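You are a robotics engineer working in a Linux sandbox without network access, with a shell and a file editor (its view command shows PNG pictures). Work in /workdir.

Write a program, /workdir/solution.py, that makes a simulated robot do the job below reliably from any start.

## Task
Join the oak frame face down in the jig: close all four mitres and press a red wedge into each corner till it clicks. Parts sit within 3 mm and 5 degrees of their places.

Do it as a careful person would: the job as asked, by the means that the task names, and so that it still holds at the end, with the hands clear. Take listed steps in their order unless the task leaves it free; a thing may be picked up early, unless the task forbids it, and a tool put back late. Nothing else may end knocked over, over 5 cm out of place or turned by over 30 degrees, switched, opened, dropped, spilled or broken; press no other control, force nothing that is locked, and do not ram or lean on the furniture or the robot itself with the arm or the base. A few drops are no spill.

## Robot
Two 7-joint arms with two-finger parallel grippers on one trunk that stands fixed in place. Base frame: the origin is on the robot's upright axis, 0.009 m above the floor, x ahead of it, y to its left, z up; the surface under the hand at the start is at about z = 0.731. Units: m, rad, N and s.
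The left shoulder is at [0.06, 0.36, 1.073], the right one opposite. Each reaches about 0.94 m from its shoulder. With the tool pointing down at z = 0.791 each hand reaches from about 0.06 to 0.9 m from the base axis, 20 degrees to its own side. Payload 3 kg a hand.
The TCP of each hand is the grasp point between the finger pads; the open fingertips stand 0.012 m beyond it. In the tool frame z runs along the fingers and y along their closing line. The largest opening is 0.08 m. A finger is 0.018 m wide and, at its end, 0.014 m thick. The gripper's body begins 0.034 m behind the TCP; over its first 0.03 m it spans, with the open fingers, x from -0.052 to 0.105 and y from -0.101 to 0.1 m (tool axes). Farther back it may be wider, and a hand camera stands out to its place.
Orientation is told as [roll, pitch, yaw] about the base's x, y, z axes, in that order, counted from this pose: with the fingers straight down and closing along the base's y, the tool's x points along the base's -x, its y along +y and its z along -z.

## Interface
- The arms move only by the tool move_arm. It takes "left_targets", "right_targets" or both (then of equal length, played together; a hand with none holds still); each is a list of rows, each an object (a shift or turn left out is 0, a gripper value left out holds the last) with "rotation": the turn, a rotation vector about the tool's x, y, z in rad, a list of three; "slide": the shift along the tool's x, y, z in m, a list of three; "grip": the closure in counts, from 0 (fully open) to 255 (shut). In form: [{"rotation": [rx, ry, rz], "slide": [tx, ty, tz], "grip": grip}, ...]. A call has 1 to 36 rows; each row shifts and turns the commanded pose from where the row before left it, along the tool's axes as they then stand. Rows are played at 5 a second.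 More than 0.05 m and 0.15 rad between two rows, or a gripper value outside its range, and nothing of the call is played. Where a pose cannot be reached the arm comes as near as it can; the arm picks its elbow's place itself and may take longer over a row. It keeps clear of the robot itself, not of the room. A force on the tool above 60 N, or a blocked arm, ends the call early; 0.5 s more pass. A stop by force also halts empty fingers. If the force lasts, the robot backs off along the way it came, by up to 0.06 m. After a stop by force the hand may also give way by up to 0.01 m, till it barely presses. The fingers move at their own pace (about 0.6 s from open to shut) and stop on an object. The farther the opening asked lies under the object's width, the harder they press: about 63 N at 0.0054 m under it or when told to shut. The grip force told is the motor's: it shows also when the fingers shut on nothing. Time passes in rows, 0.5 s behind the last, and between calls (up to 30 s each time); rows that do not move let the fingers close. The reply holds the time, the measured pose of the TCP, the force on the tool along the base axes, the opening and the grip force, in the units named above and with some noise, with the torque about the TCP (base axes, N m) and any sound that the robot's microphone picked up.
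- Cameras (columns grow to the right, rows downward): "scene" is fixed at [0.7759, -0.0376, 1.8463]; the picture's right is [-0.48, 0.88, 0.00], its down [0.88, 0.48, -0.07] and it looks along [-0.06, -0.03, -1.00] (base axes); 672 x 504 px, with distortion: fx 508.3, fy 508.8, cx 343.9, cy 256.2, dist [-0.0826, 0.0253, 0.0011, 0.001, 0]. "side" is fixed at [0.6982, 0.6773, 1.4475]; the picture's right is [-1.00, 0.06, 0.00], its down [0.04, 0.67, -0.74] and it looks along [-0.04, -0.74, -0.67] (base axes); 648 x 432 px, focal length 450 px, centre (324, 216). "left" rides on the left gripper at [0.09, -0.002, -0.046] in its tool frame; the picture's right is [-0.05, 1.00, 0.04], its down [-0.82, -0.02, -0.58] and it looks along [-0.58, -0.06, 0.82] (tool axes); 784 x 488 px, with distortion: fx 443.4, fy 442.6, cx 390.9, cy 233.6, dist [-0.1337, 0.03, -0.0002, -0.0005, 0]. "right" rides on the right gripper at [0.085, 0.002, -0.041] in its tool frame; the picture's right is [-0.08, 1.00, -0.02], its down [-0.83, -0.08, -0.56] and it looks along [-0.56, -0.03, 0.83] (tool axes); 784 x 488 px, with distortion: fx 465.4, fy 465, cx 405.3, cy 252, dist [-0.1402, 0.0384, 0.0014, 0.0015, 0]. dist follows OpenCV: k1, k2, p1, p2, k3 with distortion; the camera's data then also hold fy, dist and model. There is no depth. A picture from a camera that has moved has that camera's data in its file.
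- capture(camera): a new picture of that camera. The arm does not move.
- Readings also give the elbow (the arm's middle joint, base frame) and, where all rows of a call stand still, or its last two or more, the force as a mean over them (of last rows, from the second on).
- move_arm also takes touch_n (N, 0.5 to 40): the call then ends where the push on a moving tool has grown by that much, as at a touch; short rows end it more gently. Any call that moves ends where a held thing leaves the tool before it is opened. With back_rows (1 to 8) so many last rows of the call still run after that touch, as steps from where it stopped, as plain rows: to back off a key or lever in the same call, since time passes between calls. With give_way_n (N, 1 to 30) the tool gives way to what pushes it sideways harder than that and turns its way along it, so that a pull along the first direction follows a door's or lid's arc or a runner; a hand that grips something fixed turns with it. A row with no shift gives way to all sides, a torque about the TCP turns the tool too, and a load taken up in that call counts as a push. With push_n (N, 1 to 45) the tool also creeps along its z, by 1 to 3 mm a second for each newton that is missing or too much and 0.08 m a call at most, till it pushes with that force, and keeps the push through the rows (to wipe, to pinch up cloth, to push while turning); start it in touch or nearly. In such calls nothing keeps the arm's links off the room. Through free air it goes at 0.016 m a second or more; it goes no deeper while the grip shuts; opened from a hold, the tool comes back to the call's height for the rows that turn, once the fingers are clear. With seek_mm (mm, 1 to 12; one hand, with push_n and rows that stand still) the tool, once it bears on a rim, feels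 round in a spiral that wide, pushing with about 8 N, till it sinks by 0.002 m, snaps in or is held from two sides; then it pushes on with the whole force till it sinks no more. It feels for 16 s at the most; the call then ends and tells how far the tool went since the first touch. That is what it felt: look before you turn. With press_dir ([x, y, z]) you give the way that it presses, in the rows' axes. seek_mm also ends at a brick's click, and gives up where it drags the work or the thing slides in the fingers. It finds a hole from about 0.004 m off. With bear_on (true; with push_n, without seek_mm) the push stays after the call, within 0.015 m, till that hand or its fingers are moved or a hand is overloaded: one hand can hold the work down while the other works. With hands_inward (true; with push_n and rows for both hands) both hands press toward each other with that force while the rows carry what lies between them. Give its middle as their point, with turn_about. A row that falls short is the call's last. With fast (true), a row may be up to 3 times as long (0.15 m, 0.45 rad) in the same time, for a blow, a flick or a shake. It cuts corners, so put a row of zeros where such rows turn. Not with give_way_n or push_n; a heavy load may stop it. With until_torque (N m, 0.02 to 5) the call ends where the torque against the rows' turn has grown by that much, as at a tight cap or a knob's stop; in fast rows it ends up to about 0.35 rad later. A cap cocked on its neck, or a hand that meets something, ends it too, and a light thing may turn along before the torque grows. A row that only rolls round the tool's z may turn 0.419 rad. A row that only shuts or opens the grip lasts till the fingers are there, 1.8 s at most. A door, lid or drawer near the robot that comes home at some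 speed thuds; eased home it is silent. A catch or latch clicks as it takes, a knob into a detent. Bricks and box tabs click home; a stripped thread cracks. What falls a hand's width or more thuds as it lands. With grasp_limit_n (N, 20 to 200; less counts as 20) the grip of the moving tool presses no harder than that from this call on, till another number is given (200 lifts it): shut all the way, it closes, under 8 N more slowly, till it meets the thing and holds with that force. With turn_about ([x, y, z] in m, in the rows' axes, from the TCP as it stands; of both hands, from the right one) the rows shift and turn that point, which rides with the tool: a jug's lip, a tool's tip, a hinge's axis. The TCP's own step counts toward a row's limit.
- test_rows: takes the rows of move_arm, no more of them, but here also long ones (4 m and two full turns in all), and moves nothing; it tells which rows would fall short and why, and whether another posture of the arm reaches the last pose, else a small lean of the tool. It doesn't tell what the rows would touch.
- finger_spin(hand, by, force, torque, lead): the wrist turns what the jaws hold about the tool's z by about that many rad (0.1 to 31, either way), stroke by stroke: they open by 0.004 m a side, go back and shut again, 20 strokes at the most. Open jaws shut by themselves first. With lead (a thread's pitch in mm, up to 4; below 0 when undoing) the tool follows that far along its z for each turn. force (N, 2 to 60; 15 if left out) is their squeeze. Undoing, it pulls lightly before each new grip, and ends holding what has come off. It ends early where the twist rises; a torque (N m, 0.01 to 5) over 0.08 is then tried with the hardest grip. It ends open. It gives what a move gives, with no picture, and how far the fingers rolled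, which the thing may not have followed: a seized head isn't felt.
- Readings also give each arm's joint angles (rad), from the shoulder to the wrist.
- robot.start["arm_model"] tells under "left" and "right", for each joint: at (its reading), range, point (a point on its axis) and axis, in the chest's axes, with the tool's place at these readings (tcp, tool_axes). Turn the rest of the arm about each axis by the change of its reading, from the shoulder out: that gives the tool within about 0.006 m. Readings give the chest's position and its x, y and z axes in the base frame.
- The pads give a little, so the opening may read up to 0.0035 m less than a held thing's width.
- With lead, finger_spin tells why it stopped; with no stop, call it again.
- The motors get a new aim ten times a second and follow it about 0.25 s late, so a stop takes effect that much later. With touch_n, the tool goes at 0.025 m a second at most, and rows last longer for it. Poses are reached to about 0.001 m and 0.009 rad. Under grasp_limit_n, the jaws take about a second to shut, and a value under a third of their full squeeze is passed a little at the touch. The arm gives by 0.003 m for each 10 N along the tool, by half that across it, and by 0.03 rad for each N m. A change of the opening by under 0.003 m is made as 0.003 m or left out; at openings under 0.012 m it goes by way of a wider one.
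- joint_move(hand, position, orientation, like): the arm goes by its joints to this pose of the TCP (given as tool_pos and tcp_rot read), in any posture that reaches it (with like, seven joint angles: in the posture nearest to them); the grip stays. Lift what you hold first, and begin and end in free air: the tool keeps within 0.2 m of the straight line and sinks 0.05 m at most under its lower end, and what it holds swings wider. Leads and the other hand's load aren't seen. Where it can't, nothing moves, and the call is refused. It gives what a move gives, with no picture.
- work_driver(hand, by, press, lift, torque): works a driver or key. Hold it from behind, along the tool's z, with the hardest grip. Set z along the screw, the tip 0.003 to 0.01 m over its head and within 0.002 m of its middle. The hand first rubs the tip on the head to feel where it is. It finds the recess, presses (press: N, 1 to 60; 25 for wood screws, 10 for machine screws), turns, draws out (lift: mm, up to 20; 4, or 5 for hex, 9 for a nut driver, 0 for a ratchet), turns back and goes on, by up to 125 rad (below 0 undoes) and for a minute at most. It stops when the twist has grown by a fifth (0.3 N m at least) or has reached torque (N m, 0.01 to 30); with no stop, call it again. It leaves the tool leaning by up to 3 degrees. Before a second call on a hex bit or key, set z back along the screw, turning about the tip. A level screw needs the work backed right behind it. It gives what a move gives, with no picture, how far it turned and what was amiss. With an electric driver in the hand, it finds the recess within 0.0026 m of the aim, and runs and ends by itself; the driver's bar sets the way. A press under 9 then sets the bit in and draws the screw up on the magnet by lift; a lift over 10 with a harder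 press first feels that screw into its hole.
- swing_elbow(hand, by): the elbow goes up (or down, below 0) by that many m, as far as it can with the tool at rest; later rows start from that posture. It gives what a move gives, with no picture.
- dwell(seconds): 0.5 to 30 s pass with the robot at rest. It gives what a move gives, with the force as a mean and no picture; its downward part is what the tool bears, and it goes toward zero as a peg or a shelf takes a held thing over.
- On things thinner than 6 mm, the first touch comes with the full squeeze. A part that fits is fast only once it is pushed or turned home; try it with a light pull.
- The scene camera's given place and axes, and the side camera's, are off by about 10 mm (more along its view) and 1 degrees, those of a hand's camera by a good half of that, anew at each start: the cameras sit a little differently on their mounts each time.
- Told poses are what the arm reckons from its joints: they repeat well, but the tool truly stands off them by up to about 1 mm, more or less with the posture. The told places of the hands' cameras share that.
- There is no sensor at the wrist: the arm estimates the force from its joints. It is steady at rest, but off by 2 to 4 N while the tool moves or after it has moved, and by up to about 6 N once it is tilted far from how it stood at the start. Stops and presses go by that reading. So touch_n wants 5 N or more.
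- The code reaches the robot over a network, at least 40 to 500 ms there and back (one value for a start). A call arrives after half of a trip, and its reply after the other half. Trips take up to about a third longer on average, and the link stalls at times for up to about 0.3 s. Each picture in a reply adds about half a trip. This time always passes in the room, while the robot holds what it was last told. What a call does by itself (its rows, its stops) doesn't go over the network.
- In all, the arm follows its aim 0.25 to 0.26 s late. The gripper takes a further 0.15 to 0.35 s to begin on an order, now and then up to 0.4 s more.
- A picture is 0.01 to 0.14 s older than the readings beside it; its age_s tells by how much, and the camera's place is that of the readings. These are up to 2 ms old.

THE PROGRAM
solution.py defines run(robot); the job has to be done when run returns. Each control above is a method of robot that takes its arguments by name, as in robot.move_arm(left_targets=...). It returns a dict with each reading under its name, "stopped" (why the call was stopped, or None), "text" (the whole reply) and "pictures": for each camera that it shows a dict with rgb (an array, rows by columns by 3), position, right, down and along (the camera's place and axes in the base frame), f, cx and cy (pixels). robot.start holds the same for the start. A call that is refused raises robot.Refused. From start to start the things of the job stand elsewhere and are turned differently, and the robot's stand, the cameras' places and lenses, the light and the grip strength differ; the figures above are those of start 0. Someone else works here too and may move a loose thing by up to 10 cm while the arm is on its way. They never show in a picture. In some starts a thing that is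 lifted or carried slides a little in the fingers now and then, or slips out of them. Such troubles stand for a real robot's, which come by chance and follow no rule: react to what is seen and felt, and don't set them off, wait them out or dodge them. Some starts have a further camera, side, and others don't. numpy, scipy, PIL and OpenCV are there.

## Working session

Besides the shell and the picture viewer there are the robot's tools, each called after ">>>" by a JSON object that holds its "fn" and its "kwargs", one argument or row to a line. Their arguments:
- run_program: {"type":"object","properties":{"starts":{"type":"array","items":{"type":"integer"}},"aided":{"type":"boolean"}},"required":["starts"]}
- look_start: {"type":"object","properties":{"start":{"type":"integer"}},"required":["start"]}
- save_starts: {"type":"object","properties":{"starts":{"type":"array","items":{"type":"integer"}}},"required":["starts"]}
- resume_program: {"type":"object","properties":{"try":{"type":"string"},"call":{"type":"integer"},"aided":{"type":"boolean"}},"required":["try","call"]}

Start 0 reads:
t: 0.0
left_tool_pos: [0.5031, 0.2165, 1.0156]
left_tcp_rot: [-0.001, 0.0, 0.002]
left_contact_force: [0.0, 0.0, 0.0]
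left_ft_torque: [0.0, 0.0, 0.0]
left_finger_gap: 0.08
left_finger_force: 0.2
left_joint angles: [0.204, -0.175, 0.108, 2.421, 0.026, 0.895, 0.295]
left_elbow: [0.0829, 0.3461, 1.398]
right_tool_pos: [0.666, -0.2045, 1.0261]
right_tcp_rot: [0.0, 0.0, 0.0]
right_contact_force: [0.0, 0.0, 0.0]
right_ft_torque: [0.0, 0.0, 0.0]
right_finger_gap: 0.08
right_finger_force: 0.0
right_joint angles: [0.178, 0.272, 0.079, 1.827, -0.024, 1.044, 0.267]
right_elbow: [0.221, -0.3239, 1.355]
chest position: [-0.0, 0.0001, 1.0731]
chest axes: [[1.0, 0.0003, 0.0], [-0.0003, 1.0, 0.0], [0.0, 0.0, 1.0]]
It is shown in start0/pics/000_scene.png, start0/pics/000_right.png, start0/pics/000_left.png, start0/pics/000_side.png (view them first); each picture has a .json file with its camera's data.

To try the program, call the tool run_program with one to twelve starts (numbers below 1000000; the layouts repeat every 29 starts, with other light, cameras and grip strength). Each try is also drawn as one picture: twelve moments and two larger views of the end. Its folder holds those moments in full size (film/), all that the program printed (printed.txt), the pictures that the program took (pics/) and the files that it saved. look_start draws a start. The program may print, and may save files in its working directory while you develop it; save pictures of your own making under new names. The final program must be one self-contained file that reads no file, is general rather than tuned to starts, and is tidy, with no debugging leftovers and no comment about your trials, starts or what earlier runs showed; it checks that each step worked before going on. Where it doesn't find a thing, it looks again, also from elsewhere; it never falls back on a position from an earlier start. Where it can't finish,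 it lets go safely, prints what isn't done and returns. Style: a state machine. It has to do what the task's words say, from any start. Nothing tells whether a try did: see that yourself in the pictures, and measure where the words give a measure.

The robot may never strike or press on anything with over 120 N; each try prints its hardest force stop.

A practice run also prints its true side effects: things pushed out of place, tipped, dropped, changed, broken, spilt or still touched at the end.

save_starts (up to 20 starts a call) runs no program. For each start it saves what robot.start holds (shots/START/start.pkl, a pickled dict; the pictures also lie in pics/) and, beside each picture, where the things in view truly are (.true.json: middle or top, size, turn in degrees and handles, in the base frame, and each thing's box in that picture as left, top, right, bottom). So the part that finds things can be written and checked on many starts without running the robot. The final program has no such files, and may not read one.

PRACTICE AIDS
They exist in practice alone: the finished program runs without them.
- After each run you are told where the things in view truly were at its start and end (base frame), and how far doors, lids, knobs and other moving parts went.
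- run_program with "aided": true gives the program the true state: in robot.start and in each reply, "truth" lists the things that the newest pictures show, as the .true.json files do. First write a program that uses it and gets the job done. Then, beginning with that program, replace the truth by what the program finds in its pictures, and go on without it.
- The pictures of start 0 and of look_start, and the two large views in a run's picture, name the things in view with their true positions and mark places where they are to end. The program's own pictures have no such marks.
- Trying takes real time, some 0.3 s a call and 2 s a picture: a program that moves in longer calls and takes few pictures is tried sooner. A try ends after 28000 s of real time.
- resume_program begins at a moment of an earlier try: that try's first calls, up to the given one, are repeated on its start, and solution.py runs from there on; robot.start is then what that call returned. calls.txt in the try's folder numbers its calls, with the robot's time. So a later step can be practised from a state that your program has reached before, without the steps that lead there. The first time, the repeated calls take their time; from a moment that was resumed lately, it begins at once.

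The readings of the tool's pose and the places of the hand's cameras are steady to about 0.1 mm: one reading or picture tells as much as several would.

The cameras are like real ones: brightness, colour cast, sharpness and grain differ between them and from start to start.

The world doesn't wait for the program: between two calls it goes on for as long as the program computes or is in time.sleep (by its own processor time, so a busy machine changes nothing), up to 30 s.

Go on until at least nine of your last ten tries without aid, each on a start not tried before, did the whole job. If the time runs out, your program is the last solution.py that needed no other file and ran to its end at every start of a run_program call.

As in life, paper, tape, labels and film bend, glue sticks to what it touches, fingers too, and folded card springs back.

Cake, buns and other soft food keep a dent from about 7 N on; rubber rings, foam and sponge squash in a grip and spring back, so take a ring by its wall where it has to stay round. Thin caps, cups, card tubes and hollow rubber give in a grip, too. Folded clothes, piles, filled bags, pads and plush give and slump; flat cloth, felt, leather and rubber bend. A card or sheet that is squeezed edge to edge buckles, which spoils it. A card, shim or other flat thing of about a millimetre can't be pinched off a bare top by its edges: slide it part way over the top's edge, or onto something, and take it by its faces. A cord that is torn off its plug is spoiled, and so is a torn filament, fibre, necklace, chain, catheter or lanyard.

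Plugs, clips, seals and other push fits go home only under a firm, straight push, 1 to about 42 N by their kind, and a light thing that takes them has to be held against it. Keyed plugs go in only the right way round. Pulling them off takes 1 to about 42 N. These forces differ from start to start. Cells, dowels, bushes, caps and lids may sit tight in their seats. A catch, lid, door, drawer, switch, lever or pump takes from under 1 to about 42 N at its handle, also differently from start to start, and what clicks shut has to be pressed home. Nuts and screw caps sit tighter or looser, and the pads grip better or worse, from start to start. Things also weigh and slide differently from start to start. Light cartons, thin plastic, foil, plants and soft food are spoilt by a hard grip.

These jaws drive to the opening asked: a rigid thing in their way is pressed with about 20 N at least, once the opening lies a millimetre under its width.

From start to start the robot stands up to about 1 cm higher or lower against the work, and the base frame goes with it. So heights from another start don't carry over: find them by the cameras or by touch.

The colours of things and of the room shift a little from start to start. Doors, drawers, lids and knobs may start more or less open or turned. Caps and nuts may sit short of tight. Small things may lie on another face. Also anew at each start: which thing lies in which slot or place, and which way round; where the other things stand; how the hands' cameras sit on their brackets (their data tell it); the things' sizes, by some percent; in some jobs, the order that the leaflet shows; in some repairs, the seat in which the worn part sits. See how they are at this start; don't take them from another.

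```bash
cd /workdir && ls -laR . | head -60 && cat start0/pics/*.json
```

```text
.:
total 16
drwxr-xr-x  4 agent agent 4096 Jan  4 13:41 .
drwxr-xr-x 22 root  root  4096 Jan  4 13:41 ..
drwxr-xr-x  2 agent agent 4096 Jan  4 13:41 pics
drwxr-xr-x  3 agent agent 4096 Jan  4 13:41 start0

./pics:
total 8
drwxr-xr-x 2 agent agent 4096 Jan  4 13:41 .
drwxr-xr-x 4 agent agent 4096 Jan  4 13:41 ..

./start0:
total 12
drwxr-xr-x 3 agent agent 4096 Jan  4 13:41 .
drwxr-xr-x 4 agent agent 4096 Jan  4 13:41 ..
drwxr-xr-x 2 agent agent 4096 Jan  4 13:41 pics

./start0/pics:
total 1932
drwxr-xr-x 2 agent agent   4096 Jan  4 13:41 .
drwxr-xr-x 3 agent agent   4096 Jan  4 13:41 ..
-rw-r--r-- 1 agent agent    275 Jan  1  1970 000_left.json
-rw-r--r-- 1 agent agent 512150 Jan  1  1970 000_left.png
-rw-r--r-- 1 agent agent    277 Jan  1  1970 000_right.json
-rw-r--r-- 1 agent agent 514804 Jan  1  1970 000_right.png
-rw-r--r-- 1 agent agent    275 Jan  1  1970 000_scene.json
-rw-r--r-- 1 agent agent 491707 Jan  1  1970 000_scene.png
-rw-r--r-- 1 agent agent    198 Jan  1  1970 000_side.json
-rw-r--r-- 1 agent agent 422779 Jan  1  1970 000_side.png
{"position": [0.4138, 0.214, 1.0612], "right": [0.0483, 0.998, -0.0397], "down": [0.8163, -0.0165, 0.5774], "along": [0.5756, -0.0603, -0.8156], "f": 443.4, "cx": 390.9, "cy": 233.6, "fy": 442.6, "dist": [-0.1337, 0.03, -0.0002, -0.0005, 0], "model": "radial", "age_s": 0.02}{"position": [0.5817, -0.2021, 1.0664], "right": [0.0831, 0.9962, 0.0249], "down": [0.8277, -0.0829, 0.5551], "along": [0.555, -0.0255, -0.8314], "f": 465.4, "cx": 405.3, "cy": 252.0, "fy": 465.0, "dist": [-0.1402, 0.0384, 0.0014, 0.0015, 0], "model": "radial", "age_s": 0.027}{"position": [0.7759, -0.0376, 1.8463], "right": [-0.4781, 0.8783, 0.0], "down": [0.8763, 0.477, -0.0676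], "along": [-0.0593, -0.0323, -0.9977], "f": 508.3, "cx": 343.9, "cy": 256.2, "fy": 508.8, "dist": [-0.0826, 0.0253, 0.0011, 0.001, 0], "model": "radial", "age_s": 0.052}{"position": [0.6982, 0.6773, 1.4475], "right": [-0.9984, 0.0574, 0.0], "down": [0.0386, 0.6711, -0.7404], "along": [-0.0425, -0.7392, -0.6722], "f": 450.2, "cx": 324.0, "cy": 216.0, "age_s": 0.055}
```

View /workdir/start0/pics/000_scene.png

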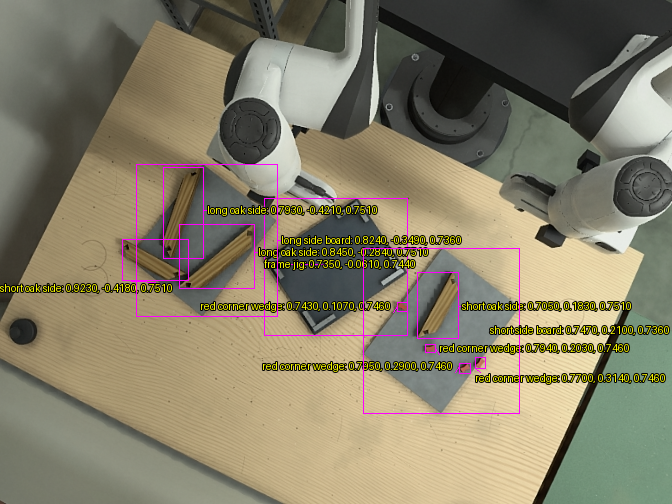

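View /workdir/start0/pics/000_right.png

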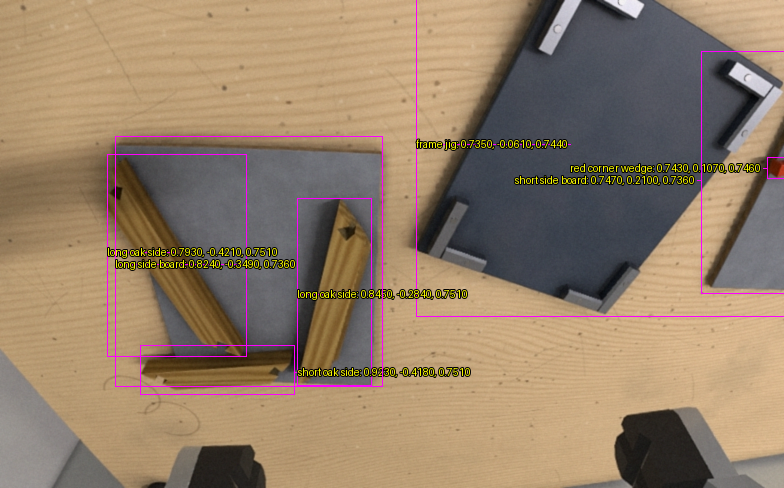

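View /workdir/start0/pics/000_left.png

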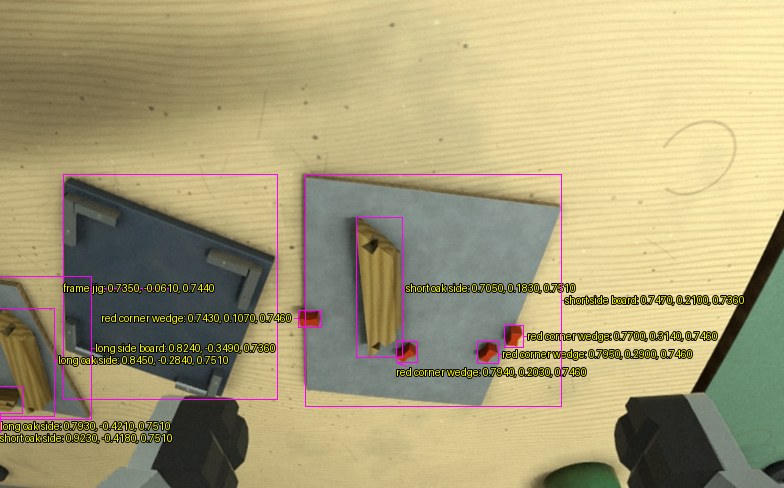

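View /workdir/start0/pics/000_side.png

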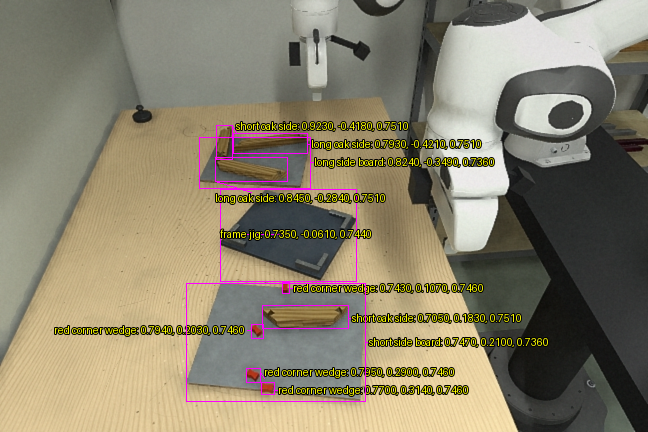

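>>> {"fn": "save_starts", "kwargs": {
  "starts": [0,1,2,3,4,5,6,7,8,9,10,11,12,13,14,15,16,17,18,19]
}}

```text
shots/0: start.pkl, pics/000_scene.true.json, pics/000_right.true.json, pics/000_left.true.json, pics/000_side.true.json
shots/1: start.pkl, pics/000_scene.true.json, pics/000_right.true.json, pics/000_left.true.json, pics/000_side.true.json
shots/2: start.pkl, pics/000_scene.true.json, pics/000_right.true.json, pics/000_left.true.json, pics/000_side.true.json
shots/3: start.pkl, pics/000_scene.true.json, pics/000_right.true.json, pics/000_left.true.json, pics/000_side.true.json
shots/4: start.pkl, pics/000_scene.true.json, pics/000_right.true.json, pics/000_left.true.json, pics/000_side.true.json
shots/5: start.pkl, pics/000_scene.true.json, pics/000_right.true.json, pics/000_left.true.json, pics/000_side.true.json
shots/6: start.pkl, pics/000_scene.true.json, pics/000_right.true.json, pics/000_left.true.json, pics/000_side.true.json
shots/7: start.pkl, pics/000_scene.true.json, pics/000_right.true.json, pics/000_left.true.json, pics/000_side.true.json
shots/8: start.pkl, pics/000_scene.true.json, pics/000_right.true.json, pics/000_left.true.json, pics/000_side.true.json
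shots/9: start.pkl, pics/000_scene.true.json, pics/000_right.true.json, pics/000_left.true.json, pics/000_side.true.json
shots/10: start.pkl, pics/000_scene.true.json, pics/000_right.true.json, pics/000_left.true.json, pics/000_side.true.json
shots/11: start.pkl, pics/000_scene.true.json, pics/000_right.true.json, pics/000_left.true.json, pics/000_side.true.json
shots/12: start.pkl, pics/000_scene.true.json, pics/000_right.true.json, pics/000_left.true.json, pics/000_side.true.json
shots/13: start.pkl, pics/000_scene.true.json, pics/000_right.true.json, pics/000_left.true.json, pics/000_side.true.json
shots/14: start.pkl, pics/000_scene.true.json, pics/000_right.true.json, pics/000_left.true.json, pics/000_side.true.json
shots/15: start.pkl, pics/000_scene.true.json, pics/000_right.true.json, pics/000_left.true.json, pics/000_side.true.json
shots/16: start.pkl, pics/000_scene.true.json, pics/000_right.true.json, pics/000_left.true.json, pics/000_side.true.json
shots/17: start.pkl, pics/000_scene.true.json, pics/000_right.true.json, pics/000_left.true.json, pics/000_side.true.json
shots/18: start.pkl, pics/000_scene.true.json, pics/000_right.true.json, pics/000_left.true.json, pics/000_side.true.json
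shots/19: start.pkl, pics/000_scene.true.json, pics/000_right.true.json, pics/000_left.true.json, pics/000_side.true.json
```

```bash
cd /workdir && nproc && free -g && python3 -c "import cv2, scipy, numpy, sys; print(cv2.__version__, scipy.__version__, numpy.__version__, sys.version)"; pip list 2>/dev/null
```

```text
2
               total        used        free      shared  buff/cache   available
Mem:               3           0           3           0           0           3
Swap:              0           0           0
4.12.0 1.16.1 2.3.5 3.13.15 (main, Aug  5 2026, 12:25:43) [GCC 15.3.0]
```

```bash
cd /workdir && ls shots/0 shots/0/pics && cat shots/0/pics/000_scene.true.json && python3 -c "
import pickle
d=pickle.load(open('shots/0/start.pkl','rb'))
for k,v in d.items():
    if k=='pictures':
        for c,p in v.items(): print(c,{a:(b.shape if a=='rgb' else b) for a,b in p.items()})
    else: print(k,v)
"
```

```text
shots/0:
pics
start.pkl

shots/0/pics:
000_left.json
000_left.png
000_left.true.json
000_right.json
000_right.png
000_right.true.json
000_scene.json
000_scene.png
000_scene.true.json
000_side.json
000_side.png
000_side.true.json
{"time_s": 0.0, "things": [{"name": "frame jig", "centre": [0.735, -0.061, 0.744], "size": [0.246, 0.198, 0.025], "yaw": 152.0, "tilt": 0, "foot_top_z": [0.731, 0.756], "box": [264, 198, 407, 335]}, {"name": "long oak side", "centre": [0.793, -0.421, 0.751], "size": [0.208, 0.034, 0.021], "yaw": -169.0, "tilt": 0, "foot_top_z": [0.741, 0.761], "box": [163, 167, 203, 258]}, {"name": "short oak side", "centre": [0.705, 0.183, 0.751], "size": [0.161, 0.034, 0.021], "yaw": 0.0, "tilt": 0, "foot_top_z": [0.74, 0.761], "box": [417, 272, 458, 338]}, {"name": "long oak side", "centre": [0.845, -0.284, 0.751], "size": [0.208, 0.034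, 0.021], "yaw": -21.0, "tilt": 0, "foot_top_z": [0.741, 0.761], "box": [179, 224, 254, 288]}, {"name": "short oak side", "centre": [0.923, -0.418, 0.751], "size": [0.161, 0.034, 0.021], "yaw": -89.0, "tilt": 0, "foot_top_z": [0.741, 0.761], "box": [122, 239, 188, 280]}, {"name": "red corner wedge", "centre": [0.794, 0.203, 0.746], "size": [0.022, 0.022, 0.012], "yaw": 85.0, "tilt": 0, "foot_top_z": [0.74, 0.752], "box": [425, 344, 435, 352]}, {"name": "red corner wedge", "centre": [0.77, 0.314, 0.746], "size": [0.022, 0.022, 0.012], "yaw": 126.0, "tilt": 0, "foot_top_z": [0.74, 0.752], "box": [475, 357, 485, 368]}, {"name": "red corner wedge", "centre": [0.743, 0.107, 0.746], "size": [0.022, 0.022, 0.012], "yaw": 45.0, "tilt": 0, "foot_top_z": [0.74, 0.752], "box": [397, 302, 407, 311]}, {"name": "red corner wedge", "centre": [0.795, 0.29, 0.746], "size": [0.022, 0.022, 0.012], "yaw": 104.0, "tilt": 0, "foot_top_z": [0.74, 0.752], "box": [459, 363, 470, 373]}, {"name": "long side board", "centre": [0.824, -0.349, 0.736], "size": [0.208, 0.266, 0.009], "yaw": 81.0, "tilt": 0, "foot_top_z": [0.731, 0.741], "box": [136, 164, 277, 316]}, {"name": "short side board", "centre": [0.747, 0.21, 0.736], "size": [0.215, 0.291, 0.009], "yaw": 81.0, "tilt": 0, "foot_top_z": [0.731, 0.74], "box": [363, 248, 519, 413]}]}stopped None
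text t: 0.0
left_tool_pos: [0.5031, 0.2165, 1.0156]
left_tcp_rot: [-0.001, 0.0, 0.002]
left_contact_force: [0.0, 0.0, 0.0]
left_ft_torque: [0.0, 0.0, 0.0]
left_finger_gap: 0.08
left_finger_force: 0.2
left_joint angles: [0.204, -0.175, 0.108, 2.421, 0.026, 0.895, 0.295]
left_elbow: [0.0829, 0.3461, 1.398]
right_tool_pos: [0.666, -0.2045, 1.0261]
right_tcp_rot: [0.0, 0.0, 0.0]
right_contact_force: [0.0, 0.0, 0.0]
right_ft_torque: [0.0, 0.0, 0.0]
right_finger_gap: 0.08
right_finger_force: 0.0
right_joint angles: [0.178, 0.272, 0.079, 1.827, -0.024, 1.044, 0.267]
right_elbow: [0.221, -0.3239, 1.355]
chest position: [-0.0, 0.0001, 1.0731]
chest axes: [[1.0, 0.0003, 0.0], [-0.0003, 1.0, 0.0], [0.0, 0.0, 1.0]]
t 0.0
left_tool_pos [0.5031, 0.2165, 1.0156]
left_tcp_rot [-0.001, 0.0, 0.002]
left_contact_force [0.0, 0.0, 0.0]
left_ft_torque [0.0, 0.0, 0.0]
left_finger_gap 0.08
left_finger_force 0.2
left_joint angles [0.204, -0.175, 0.108, 2.421, 0.026, 0.895, 0.295]
left_elbow [0.0829, 0.3461, 1.398]
right_tool_pos [0.666, -0.2045, 1.0261]
right_tcp_rot [0.0, 0.0, 0.0]
right_contact_force [0.0, 0.0, 0.0]
right_ft_torque [0.0, 0.0, 0.0]
right_finger_gap 0.08
right_finger_force 0.0
right_joint angles [0.178, 0.272, 0.079, 1.827, -0.024, 1.044, 0.267]
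right_elbow [0.221, -0.3239, 1.355]
chest position [-0.0, 0.0001, 1.0731]
chest axes [[1.0, 0.0003, 0.0], [-0.0003, 1.0, 0.0], [0.0, 0.0, 1.0]]
scene {'position': array([ 0.7759, -0.0376,  1.8463]), 'right': array([-0.4781,  0.8783,  0.    ]), 'down': array([ 0.8763,  0.477 , -0.0676]), 'along': array([-0.0593, -0.0323, -0.9977]), 'f': 508.3, 'cx': 343.9, 'cy': 256.2, 'fy': 508.8, 'dist': array([-0.0826,  0.0253,  0.0011,  0.001 ,  0.    ]), 'model': 'radial', 'age_s': 0.052, 'rgb': (504, 672, 3)}
right {'position': array([ 0.5817, -0.2021,  1.0664]), 'right': array([0.0831, 0.9962, 0.0249]), 'down': array([ 0.8277, -0.0829,  0.5551]), 'along': array([ 0.555 , -0.0255, -0.8314]), 'f': 465.4, 'cx': 405.3, 'cy': 252.0, 'fy': 465.0, 'dist': array([-0.1402,  0.0384,  0.0014,  0.0015,  0.    ]), 'model': 'radial', 'age_s': 0.027, 'rgb': (488, 784, 3)}
left {'position': array([0.4138, 0.214 , 1.0612]), 'right': array([ 0.0483,  0.998 , -0.0397]), 'down': array([ 0.8163, -0.0165,  0.5774]), 'along': array([ 0.5756, -0.0603, -0.8156]), 'f': 443.4, 'cx': 390.9, 'cy': 233.6, 'fy': 442.6, 'dist': array([-0.1337,  0.03  , -0.0002, -0.0005,  0.    ]), 'model': 'radial', 'age_s': 0.02, 'rgb': (488, 784, 3)}
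side {'position': array([0.6982, 0.6773, 1.4475]), 'right': array([-0.9984,  0.0574,  0.    ]), 'down': array([ 0.0386,  0.6711, -0.7404]), 'along': array([-0.0425, -0.7392, -0.6722]), 'f': 450.2, 'cx': 324.0, 'cy': 216.0, 'age_s': 0.055, 'rgb': (432, 648, 3)}
arm_model {'left': {'at': [0.20351, -0.17436, 0.10838, 2.42025, 0.02531, 0.895, 0.29566], 'range': [[-2.86234, 2.86234], [-1.72788, 1.72788], [-2.86234, 2.86234], [0.10472, 3.03687], [-2.86234, 2.86234], [-0.57596, 3.12414], [-3.64774, 2.07694]], 'point': [[0.06, 0.36, 0.0], [0.06, 0.36, 0.0], [0.0063, 0.3711, 0.3112], [0.0836, 0.346, 0.3254], [0.419, 0.2419, 0.1496], [0.419, 0.2419, 0.1496], [0.5032, 0.2163, 0.0426]], 'axis': [[0.0, 0.0, -1.0], [0.2022, 0.9794, 0.0], [0.17, -0.0351, -0.9848], [0.3054, 0.9521, 0.0188], [-0.7464, 0.2271, 0.6256], [0.2903, 0.9569, -0.001], [0.0003, 0.0009, 1.0]], 'slides': [False, False, False, False, False, False, False], 'tcp': [0.5031, 0.2162, -0.0574], 'tool_axes': [[-1.0, -0.0011, 0.0003], [-0.0011, 1.0, -0.0009], [-0.0003, -0.0009, -1.0]]}, 'right': {'at': [0.17837, 0.27227, 0.07924, 1.82701, -0.02478, 1.04301, 0.26704], 'range': [[-2.86234, 2.86234], [-1.72788, 1.72788], [-2.86234, 2.86234], [0.10472, 3.03687], [-2.86234, 2.86234], [-0.57596, 3.12414], [-3.64774, 2.07694]], 'point': [[0.06, -0.36, 0.0], [0.06, -0.36, 0.0], [0.1437, -0.3449, 0.3044], [0.2204, -0.3244, 0.2822], [0.581, -0.2279, 0.1601], [0.581, -0.2279, 0.1601], [0.6659, -0.2047, 0.0532]], 'axis': [[0.0, 0.0, 1.0], [-0.1774, 0.9841, 0.0], [0.2647, 0.0477, 0.9631], [-0.2519, 0.9675, 0.0213], [0.8334, 0.228, -0.5035], [-0.264, 0.9645, -0.0001], [0.0002, -0.0001, -1.0]], 'slides': [False, False, False, False, False, False, False], 'tcp': [0.666, -0.2047, -0.0468], 'tool_axes': [[-1.0, -0.0001, -0.0002], [-0.0001, 1.0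, -0.0001], [0.0002, -0.0001, -1.0]]}}
```

>>> {"fn": "save_starts", "kwargs": {
  "starts": [20,21,22,23,24,25,26,27,28]
}}

```text
shots/20: start.pkl, pics/000_scene.true.json, pics/000_right.true.json, pics/000_left.true.json, pics/000_side.true.json
shots/21: start.pkl, pics/000_scene.true.json, pics/000_right.true.json, pics/000_left.true.json, pics/000_side.true.json
shots/22: start.pkl, pics/000_scene.true.json, pics/000_right.true.json, pics/000_left.true.json, pics/000_side.true.json
shots/23: start.pkl, pics/000_scene.true.json, pics/000_right.true.json, pics/000_left.true.json, pics/000_side.true.json
shots/24: start.pkl, pics/000_scene.true.json, pics/000_right.true.json, pics/000_left.true.json, pics/000_side.true.json
shots/25: start.pkl, pics/000_scene.true.json, pics/000_right.true.json, pics/000_left.true.json, pics/000_side.true.json
shots/26: start.pkl, pics/000_scene.true.json, pics/000_right.true.json, pics/000_left.true.json, pics/000_side.true.json
shots/27: start.pkl, pics/000_scene.true.json, pics/000_right.true.json, pics/000_left.true.json, pics/000_side.true.json
shots/28: start.pkl, pics/000_scene.true.json, pics/000_right.true.json, pics/000_left.true.json, pics/000_side.true.json
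```

```bash
cd /workdir && mkdir -p dev view && cat > dev/common.py <<'EOF'
import pickle, json, glob, os, numpy as np, cv2
def load(s):
    d=pickle.load(open(f'/workdir/shots/{s}/start.pkl','rb'))
    return d
def truth(s,cam='scene'):
    return json.load(open(f'/workdir/shots/{s}/pics/000_{cam}.true.json'))['things']
def save(name,rgb):
    cv2.imwrite('/workdir/view/'+name+'.png', np.ascontiguousarray(rgb[...,::-1]) if rgb.ndim==3 else rgb)
def tile(ims,cols):
    h=max(i.shape[0] for i in ims); w=max(i.shape[1] for i in ims)
    rows=(len(ims)+cols-1)//cols
    out=np.zeros((rows*h,cols*w,3),np.uint8)
    for k,i in enumerate(ims):
        if i.ndim==2: i=np.dstack([i]*3)
        out[k//cols*h:k//cols*h+i.shape[0],k%cols*w:k%cols*w+i.shape[1]]=i
    return out
EOF
cd dev && python3 -c "
from common import *
for s in range(29):
    d=load(s)
    print('==',s,list(d['pictures']),d['left_tool_pos'],d['right_tool_pos'],d['chest position'])
    for t in truth(s):
        if 'wedge' in t['name'] and s>3: continue
        if 'board' in t['name'] and s>3: continue
        print('  ',t['name'][:12],t['centre'],t['size'],t['yaw'],t['tilt'],t['foot_top_z'], {k:v for k,v in t.items() if k not in ('name','centre','size','yaw','tilt','foot_top_z','box')} or '')
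" | head -120
```

```text
== 0 ['scene', 'right', 'left', 'side'] [0.5031, 0.2165, 1.0156] [0.666, -0.2045, 1.0261] [-0.0, 0.0001, 1.0731]
   frame jig [0.735, -0.061, 0.744] [0.246, 0.198, 0.025] 152.0 0 [0.731, 0.756] 
   long oak sid [0.793, -0.421, 0.751] [0.208, 0.034, 0.021] -169.0 0 [0.741, 0.761] 
   short oak si [0.705, 0.183, 0.751] [0.161, 0.034, 0.021] 0.0 0 [0.74, 0.761] 
   long oak sid [0.845, -0.284, 0.751] [0.208, 0.034, 0.021] -21.0 0 [0.741, 0.761] 
   short oak si [0.923, -0.418, 0.751] [0.161, 0.034, 0.021] -89.0 0 [0.741, 0.761] 
   red corner w [0.794, 0.203, 0.746] [0.022, 0.022, 0.012] 85.0 0 [0.74, 0.752] 
   red corner w [0.77, 0.314, 0.746] [0.022, 0.022, 0.012] 126.0 0 [0.74, 0.752] 
   red corner w [0.743, 0.107, 0.746] [0.022, 0.022, 0.012] 45.0 0 [0.74, 0.752] 
   red corner w [0.795, 0.29, 0.746] [0.022, 0.022, 0.012] 104.0 0 [0.74, 0.752] 
   long side bo [0.824, -0.349, 0.736] [0.208, 0.266, 0.009] 81.0 0 [0.731, 0.741] 
   short side b [0.747, 0.21, 0.736] [0.215, 0.291, 0.009] 81.0 0 [0.731, 0.74] 
== 1 ['scene', 'right', 'left', 'side'] [0.6171, -0.0018, 0.9956] [0.4389, -0.5084, 1.0158] [0.0001, -0.0, 1.073]
   frame jig [0.707, -0.12, 0.756] [0.257, 0.207, 0.026] 89.0 0 [0.743, 0.769] 
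   long oak sid [0.723, 0.27, 0.763] [0.217, 0.036, 0.022] -18.0 0 [0.752, 0.774] 
   short oak si [0.765, -0.406, 0.763] [0.168, 0.036, 0.022] 162.0 0 [0.752, 0.774] 
   long oak sid [0.733, 0.162, 0.763] [0.217, 0.036, 0.022] 163.0 0 [0.752, 0.774] 
   short oak si [0.728, -0.465, 0.763] [0.168, 0.036, 0.022] -35.0 0 [0.752, 0.774] 
   red corner w [0.642, -0.322, 0.759] [0.023, 0.023, 0.013] -39.0 0 [0.752, 0.765] 
   red corner w [0.622, -0.352, 0.759] [0.023, 0.023, 0.013] -89.0 0 [0.752, 0.765] 
   red corner w [0.636, -0.504, 0.759] [0.023, 0.023, 0.013] -18.0 0 [0.752, 0.765] 
   red corner w [0.631, -0.406, 0.759] [0.023, 0.023, 0.013] -39.0 0 [0.752, 0.765] 
   long side bo [0.743, 0.19, 0.748] [0.198, 0.279, 0.009] -97.0 0 [0.743, 0.752] 
   short side b [0.692, -0.426, 0.748] [0.209, 0.257, 0.009] -110.0 0 [0.743, 0.752] 
== 2 ['scene', 'right', 'left', 'side'] [0.6015, -0.0357, 0.9853] [0.4137, -0.5286, 0.9783] [-0.0, -0.0001, 1.073]
   frame jig [0.669, -0.207, 0.746] [0.273, 0.22, 0.027] 175.0 0 [0.732, 0.76] 
   long oak sid [0.693, -0.48, 0.752] [0.231, 0.038, 0.023] -176.0 0 [0.741, 0.764] 
   short oak si [0.651, 0.151, 0.753] [0.178, 0.038, 0.023] 6.0 0 [0.741, 0.764] 
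   long oak sid [0.676, 0.002, 0.753] [0.231, 0.038, 0.023] 166.0 0 [0.741, 0.764] 
   short oak si [0.681, -0.55, 0.752] [0.178, 0.038, 0.023] -31.0 0 [0.741, 0.764] 
   red corner w [0.593, -0.406, 0.748] [0.024, 0.024, 0.013] 35.0 0 [0.741, 0.754] 
   red corner w [0.561, -0.583, 0.748] [0.024, 0.024, 0.013] -73.0 0 [0.741, 0.754] 
   red corner w [0.652, -0.609, 0.748] [0.024, 0.024, 0.013] -131.0 0 [0.741, 0.754] 
   red corner w [0.535, -0.437, 0.748] [0.024, 0.024, 0.013] -11.0 0 [0.741, 0.754] 
   long side bo [0.683, 0.05, 0.737] [0.21, 0.265, 0.009] -96.0 0 [0.732, 0.741] 
   short side b [0.628, -0.507, 0.737] [0.206, 0.292, 0.009] -97.0 0 [0.732, 0.741] 
== 3 ['scene', 'right', 'left', 'side'] [0.5895, 0.1304, 1.0303] [0.4965, -0.3282, 1.0687] [0.0002, -0.0, 1.0729]
   frame jig [0.684, 0.013, 0.754] [0.281, 0.227, 0.028] 81.0 0 [0.74, 0.768] 
   long oak sid [0.748, 0.319, 0.76] [0.238, 0.039, 0.024] 172.0 0 [0.749, 0.772] 
   short oak si [0.817, -0.243, 0.76] [0.184, 0.039, 0.024] 0.0 0 [0.749, 0.772] 
   long oak sid [0.742, 0.263, 0.76] [0.238, 0.039, 0.024] -16.0 0 [0.749, 0.772] 
   short oak si [0.851, -0.321, 0.76] [0.184, 0.039, 0.024] 173.0 0 [0.749, 0.772] 
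   red corner w [0.713, -0.372, 0.755] [0.025, 0.025, 0.014] -138.0 0 [0.749, 0.762] 
   red corner w [0.686, -0.269, 0.755] [0.025, 0.025, 0.014] 140.0 0 [0.749, 0.762] 
   red corner w [0.664, -0.168, 0.747] [0.025, 0.025, 0.014] 119.0 0 [0.74, 0.753] 
   red corner w [0.812, -0.397, 0.747] [0.025, 0.025, 0.014] 3.0 90 [0.729, 0.765] 
   long side bo [0.748, 0.302, 0.744] [0.186, 0.255, 0.009] -88.0 0 [0.74, 0.749] 
   short side b [0.786, -0.27, 0.744] [0.21, 0.284, 0.009] -79.0 0 [0.74, 0.749] 
== 4 ['scene', 'right', 'left', 'side'] [0.5906, 0.0314, 1.008] [0.375, -0.3702, 1.0071] [0.0002, -0.0001, 1.073]
   frame jig [0.611, -0.04, 0.761] [0.244, 0.197, 0.024] -4.0 0 [0.749, 0.773] 
   long oak sid [0.515, 0.294, 0.769] [0.207, 0.034, 0.021] 1.0 0 [0.758, 0.779] 
   short oak si [0.698, -0.287, 0.769] [0.16, 0.034, 0.021] -171.0 0 [0.759, 0.779] 
   long oak sid [0.557, 0.203, 0.769] [0.207, 0.034, 0.021] 29.0 0 [0.758, 0.779] 
   short oak si [0.753, -0.391, 0.769] [0.16, 0.034, 0.021] 6.0 0 [0.759, 0.779] 
== 5 ['scene', 'right', 'left', 'side'] [0.5435, 0.34, 1.0259] [0.53, -0.1644, 1.035] [0.0002, -0.0, 1.073]
   frame jig [0.614, -0.003, 0.745] [0.253, 0.205, 0.025] -83.0 0 [0.733, 0.758] 
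   long oak sid [0.633, -0.281, 0.753] [0.214, 0.035, 0.021] -171.0 0 [0.742, 0.764] 
   short oak si [0.653, 0.298, 0.753] [0.166, 0.035, 0.021] -166.0 0 [0.742, 0.764] 
   long oak sid [0.678, 0.221, 0.753] [0.214, 0.035, 0.021] 4.0 0 [0.742, 0.764] 
   short oak si [0.76, -0.412, 0.75] [0.166, 0.035, 0.021] -43.0 4 [0.733, 0.767] 
== 6 ['scene', 'right', 'left', 'side'] [0.5344, 0.189, 0.9883] [0.5373, -0.2692, 1.0443] [-0.0001, 0.0001, 1.073]
   frame jig [0.587, -0.147, 0.756] [0.258, 0.208, 0.026] 76.0 0 [0.743, 0.769] 
   long oak sid [0.738, 0.17, 0.764] [0.218, 0.036, 0.022] 158.0 0 [0.753, 0.774] 
   short oak si [0.647, 0.067, 0.764] [0.169, 0.036, 0.022] 175.0 0 [0.753, 0.774] 
   long oak sid [0.586, -0.345, 0.764] [0.218, 0.036, 0.022] -6.0 0 [0.753, 0.775] 
   short oak si [0.708, 0.121, 0.764] [0.169, 0.036, 0.022] -13.0 0 [0.753, 0.774] 
== 7 ['scene', 'right', 'left', 'side'] [0.5605, 0.1147, 1.0774] [0.4071, -0.3503, 0.996] [0.0001, -0.0001, 1.073]
   frame jig [0.722, -0.003, 0.763] [0.263, 0.212, 0.026] -15.0 0 [0.749, 0.776] 
   long oak sid [0.555, 0.337, 0.77] [0.222, 0.036, 0.022] -179.0 0 [0.759, 0.781] 
   short oak si [0.821, -0.238, 0.77] [0.172, 0.036, 0.022] -164.0 0 [0.759, 0.781] 
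   long oak sid [0.673, 0.231, 0.77] [0.222, 0.036, 0.022] -157.0 0 [0.759, 0.781] 
   short oak si [0.873, -0.308, 0.77] [0.172, 0.036, 0.022] -168.0 0 [0.759, 0.781] 
== 8 ['scene', 'right', 'left', 'side'] [0.4572, 0.2345, 1.0389] [0.5668, -0.1261, 0.9984] [-0.0, 0.0, 1.073]
   frame jig [0.755, -0.104, 0.758] [0.255, 0.206, 0.025] -82.0 0 [0.746, 0.771] 
   long oak sid [0.776, -0.406, 0.765] [0.216, 0.035, 0.022] -158.0 0 [0.754, 0.776] 
   short oak si [0.745, 0.154, 0.765] [0.167, 0.035, 0.022] 12.0 0 [0.754, 0.776] 
   long oak sid [0.743, 0.083, 0.765] [0.216, 0.035, 0.022] 10.0 0 [0.754, 0.776] 
   short oak si [0.724, 0.221, 0.765] [0.167, 0.035, 0.022] 31.0 0 [0.754, 0.776] 
== 9 ['scene', 'right', 'left', 'side'] [0.5321, 0.019, 1.0738] [0.4335, -0.4466, 1.0751] [-0.0002, 0.0, 1.0728]
   frame jig [0.656, -0.056, 0.747] [0.27, 0.218, 0.027] -96.0 0 [0.734, 0.761] 
   long oak sid [0.627, 0.321, 0.754] [0.229, 0.037, 0.023] 13.0 0 [0.743, 0.766] 
   short oak si [0.776, -0.326, 0.754] [0.177, 0.037, 0.023] 177.0 0 [0.743, 0.766] 
   long oak sid [0.664, 0.232, 0.754] [0.229, 0.037, 0.023] -159.0 0 [0.743, 0.766] 
   short oak si [0.757, -0.418, 0.754] [0.177, 0.037, 0.023] 161.0 0 [0.743, 0.766] 
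== 10 ['scene', 'right', 'left', 'side'] [0.6466, 0.0081, 1.0693] [0.4316, -0.5012, 1.0626] [-0.0, 0.0001, 1.0731]
   frame jig [0.665, -0.105, 0.757] [0.275, 0.222, 0.027] -92.0 0 [0.743, 0.771] 
   long oak sid [0.747, 0.251, 0.764] [0.232, 0.038, 0.023] 140.0 0 [0.752, 0.775] 
   short oak si [0.694, -0.337, 0.764] [0.18, 0.038, 0.023] 4.0 0 [0.752, 0.775] 
   long oak sid [0.617, 0.113, 0.764] [0.232, 0.038, 0.023] -164.0 0 [0.752, 0.775] 
   short oak si [0.739, -0.445, 0.764] [0.18, 0.038, 0.023] 4.0 0 [0.752, 0.775] 
== 11 ['scene', 'right', 'left', 'side'] [0.4587, 0.2429, 1.0029] [0.5321, -0.1401, 0.9958] [-0.0001, -0.0, 1.0732]
   frame jig [0.73, -0.045, 0.743] [0.262, 0.211, 0.026] -73.0 0 [0.73, 0.756] 
   long oak sid [0.676, 0.323, 0.75] [0.221, 0.036, 0.022] -97.0 0 [0.739, 0.761] 
   short oak si [0.851, -0.246, 0.75] [0.171, 0.036, 0.022] -13.0 0 [0.739, 0.761] 
   long oak sid [0.827, -0.333, 0.75] [0.221, 0.036, 0.022] -168.0 0 [0.739, 0.761] 
   short oak si [0.764, 0.205, 0.75] [0.171, 0.036, 0.022] -179.0 0 [0.739, 0.761] 
== 12 ['scene', 'right', 'left', 'side'] [0.6851, 0.117, 1.0862] [0.4697, -0.4414, 1.0054] [0.0, 0.0002, 1.073]
   frame jig [0.652, -0.022, 0.756] [0.254, 0.205, 0.025] -91.0 0 [0.743, 0.768] 
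   long oak sid [0.674, 0.326, 0.763] [0.214, 0.035, 0.021] 78.0 0 [0.752, 0.774] 
   short oak si [0.773, -0.229, 0.762] [0.166, 0.035, 0.021] 174.0 0 [0.752, 0.773] 
   long oak sid [0.538, 0.186, 0.763] [0.214, 0.035, 0.021] 46.0 0 [0.752, 0.774] 
   short oak si [0.79, -0.346, 0.762] [0.166, 0.035, 0.021] 143.0 0 [0.752, 0.773] 
== 13 ['scene', 'right', 'left', 'side'] [0.6126, 0.2943, 1.0542] [0.4858, -0.1969, 0.9884] [0.0002, -0.0, 1.0729]
   frame jig [0.752, -0.185, 0.762] [0.277, 0.224, 0.028] -174.0 0 [0.748, 0.775] 
   long oak sid [0.758, -0.493, 0.768] [0.235, 0.038, 0.023] -157.0 0 [0.757, 0.78] 
   short oak si [0.666, 0.061, 0.769] [0.181, 0.038, 0.023] -11.0 0 [0.757, 0.781] 
   long oak sid [0.764, -0.383, 0.768] [0.235, 0.038, 0.023] 180.0 0 [0.757, 0.78] 
   short oak si [0.682, 0.16, 0.769] [0.181, 0.038, 0.023] 152.0 0 [0.757, 0.781] 
== 14 ['scene', 'right', 'left', 'side'] [0.6046, -0.0362, 1.0843] [0.4524, -0.5238, 1.0714] [0.0, 0.0001, 1.0729]
   frame jig [0.672, -0.071, 0.762] [0.268, 0.216, 0.027] -76.0 0 [0.749, 0.776] 
   long oak sid [0.654, 0.277, 0.77] [0.227, 0.037, 0.023] -62.0 0 [0.758, 0.781] 
   short oak si [0.81, -0.281, 0.769] [0.175, 0.037, 0.023] 33.0 0 [0.758, 0.78] 
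   long oak sid [0.555, 0.111, 0.77] [0.227, 0.037, 0.023] -165.0 0 [0.758, 0.781] 
   short oak si [0.755, -0.439, 0.769] [0.175, 0.037, 0.023] -10.0 0 [0.758, 0.78] 
== 15 ['scene', 'right', 'left', 'side'] [0.5823, 0.2236, 1.0808] [0.5753, -0.2558, 1.0345] [0.0001, 0.0001, 1.073]
   frame jig [0.633, -0.181, 0.752] [0.266, 0.215, 0.027] -85.0 0 [0.739, 0.766] 
   long oak sid [0.655, -0.392, 0.759] [0.225, 0.037, 0.023] -157.0 0 [0.748, 0.77] 
   short oak si [0.753, 0.153, 0.759] [0.174, 0.037, 0.023] 6.0 0 [0.748, 0.77] 
   long oak sid [0.627, -0.52, 0.759] [0.225, 0.037, 0.023] -156.0 0 [0.748, 0.77] 
   short oak si [0.742, 0.065, 0.759] [0.174, 0.037, 0.023] 170.0 0 [0.748, 0.77] Exception ignored on flushing sys.stdout:
BrokenPipeError: [Errno 32] Broken pipe
```

```bash
cd /workdir/dev && python3 -c "
from common import *
save('a',tile([load(s)['pictures']['scene']['rgb'] for s in range(1,10)],3))
p=load(0)['pictures']
save('b',tile([cv2.resize(p['right']['rgb'][130:400,90:400],None,fx=3,fy=3,interpolation=cv2.INTER_CUBIC),cv2.resize(p['left']['rgb'][150:420,270:580],None,fx=3,fy=3,interpolation=cv2.INTER_CUBIC)],2))
"
```

```text
(no output)
```

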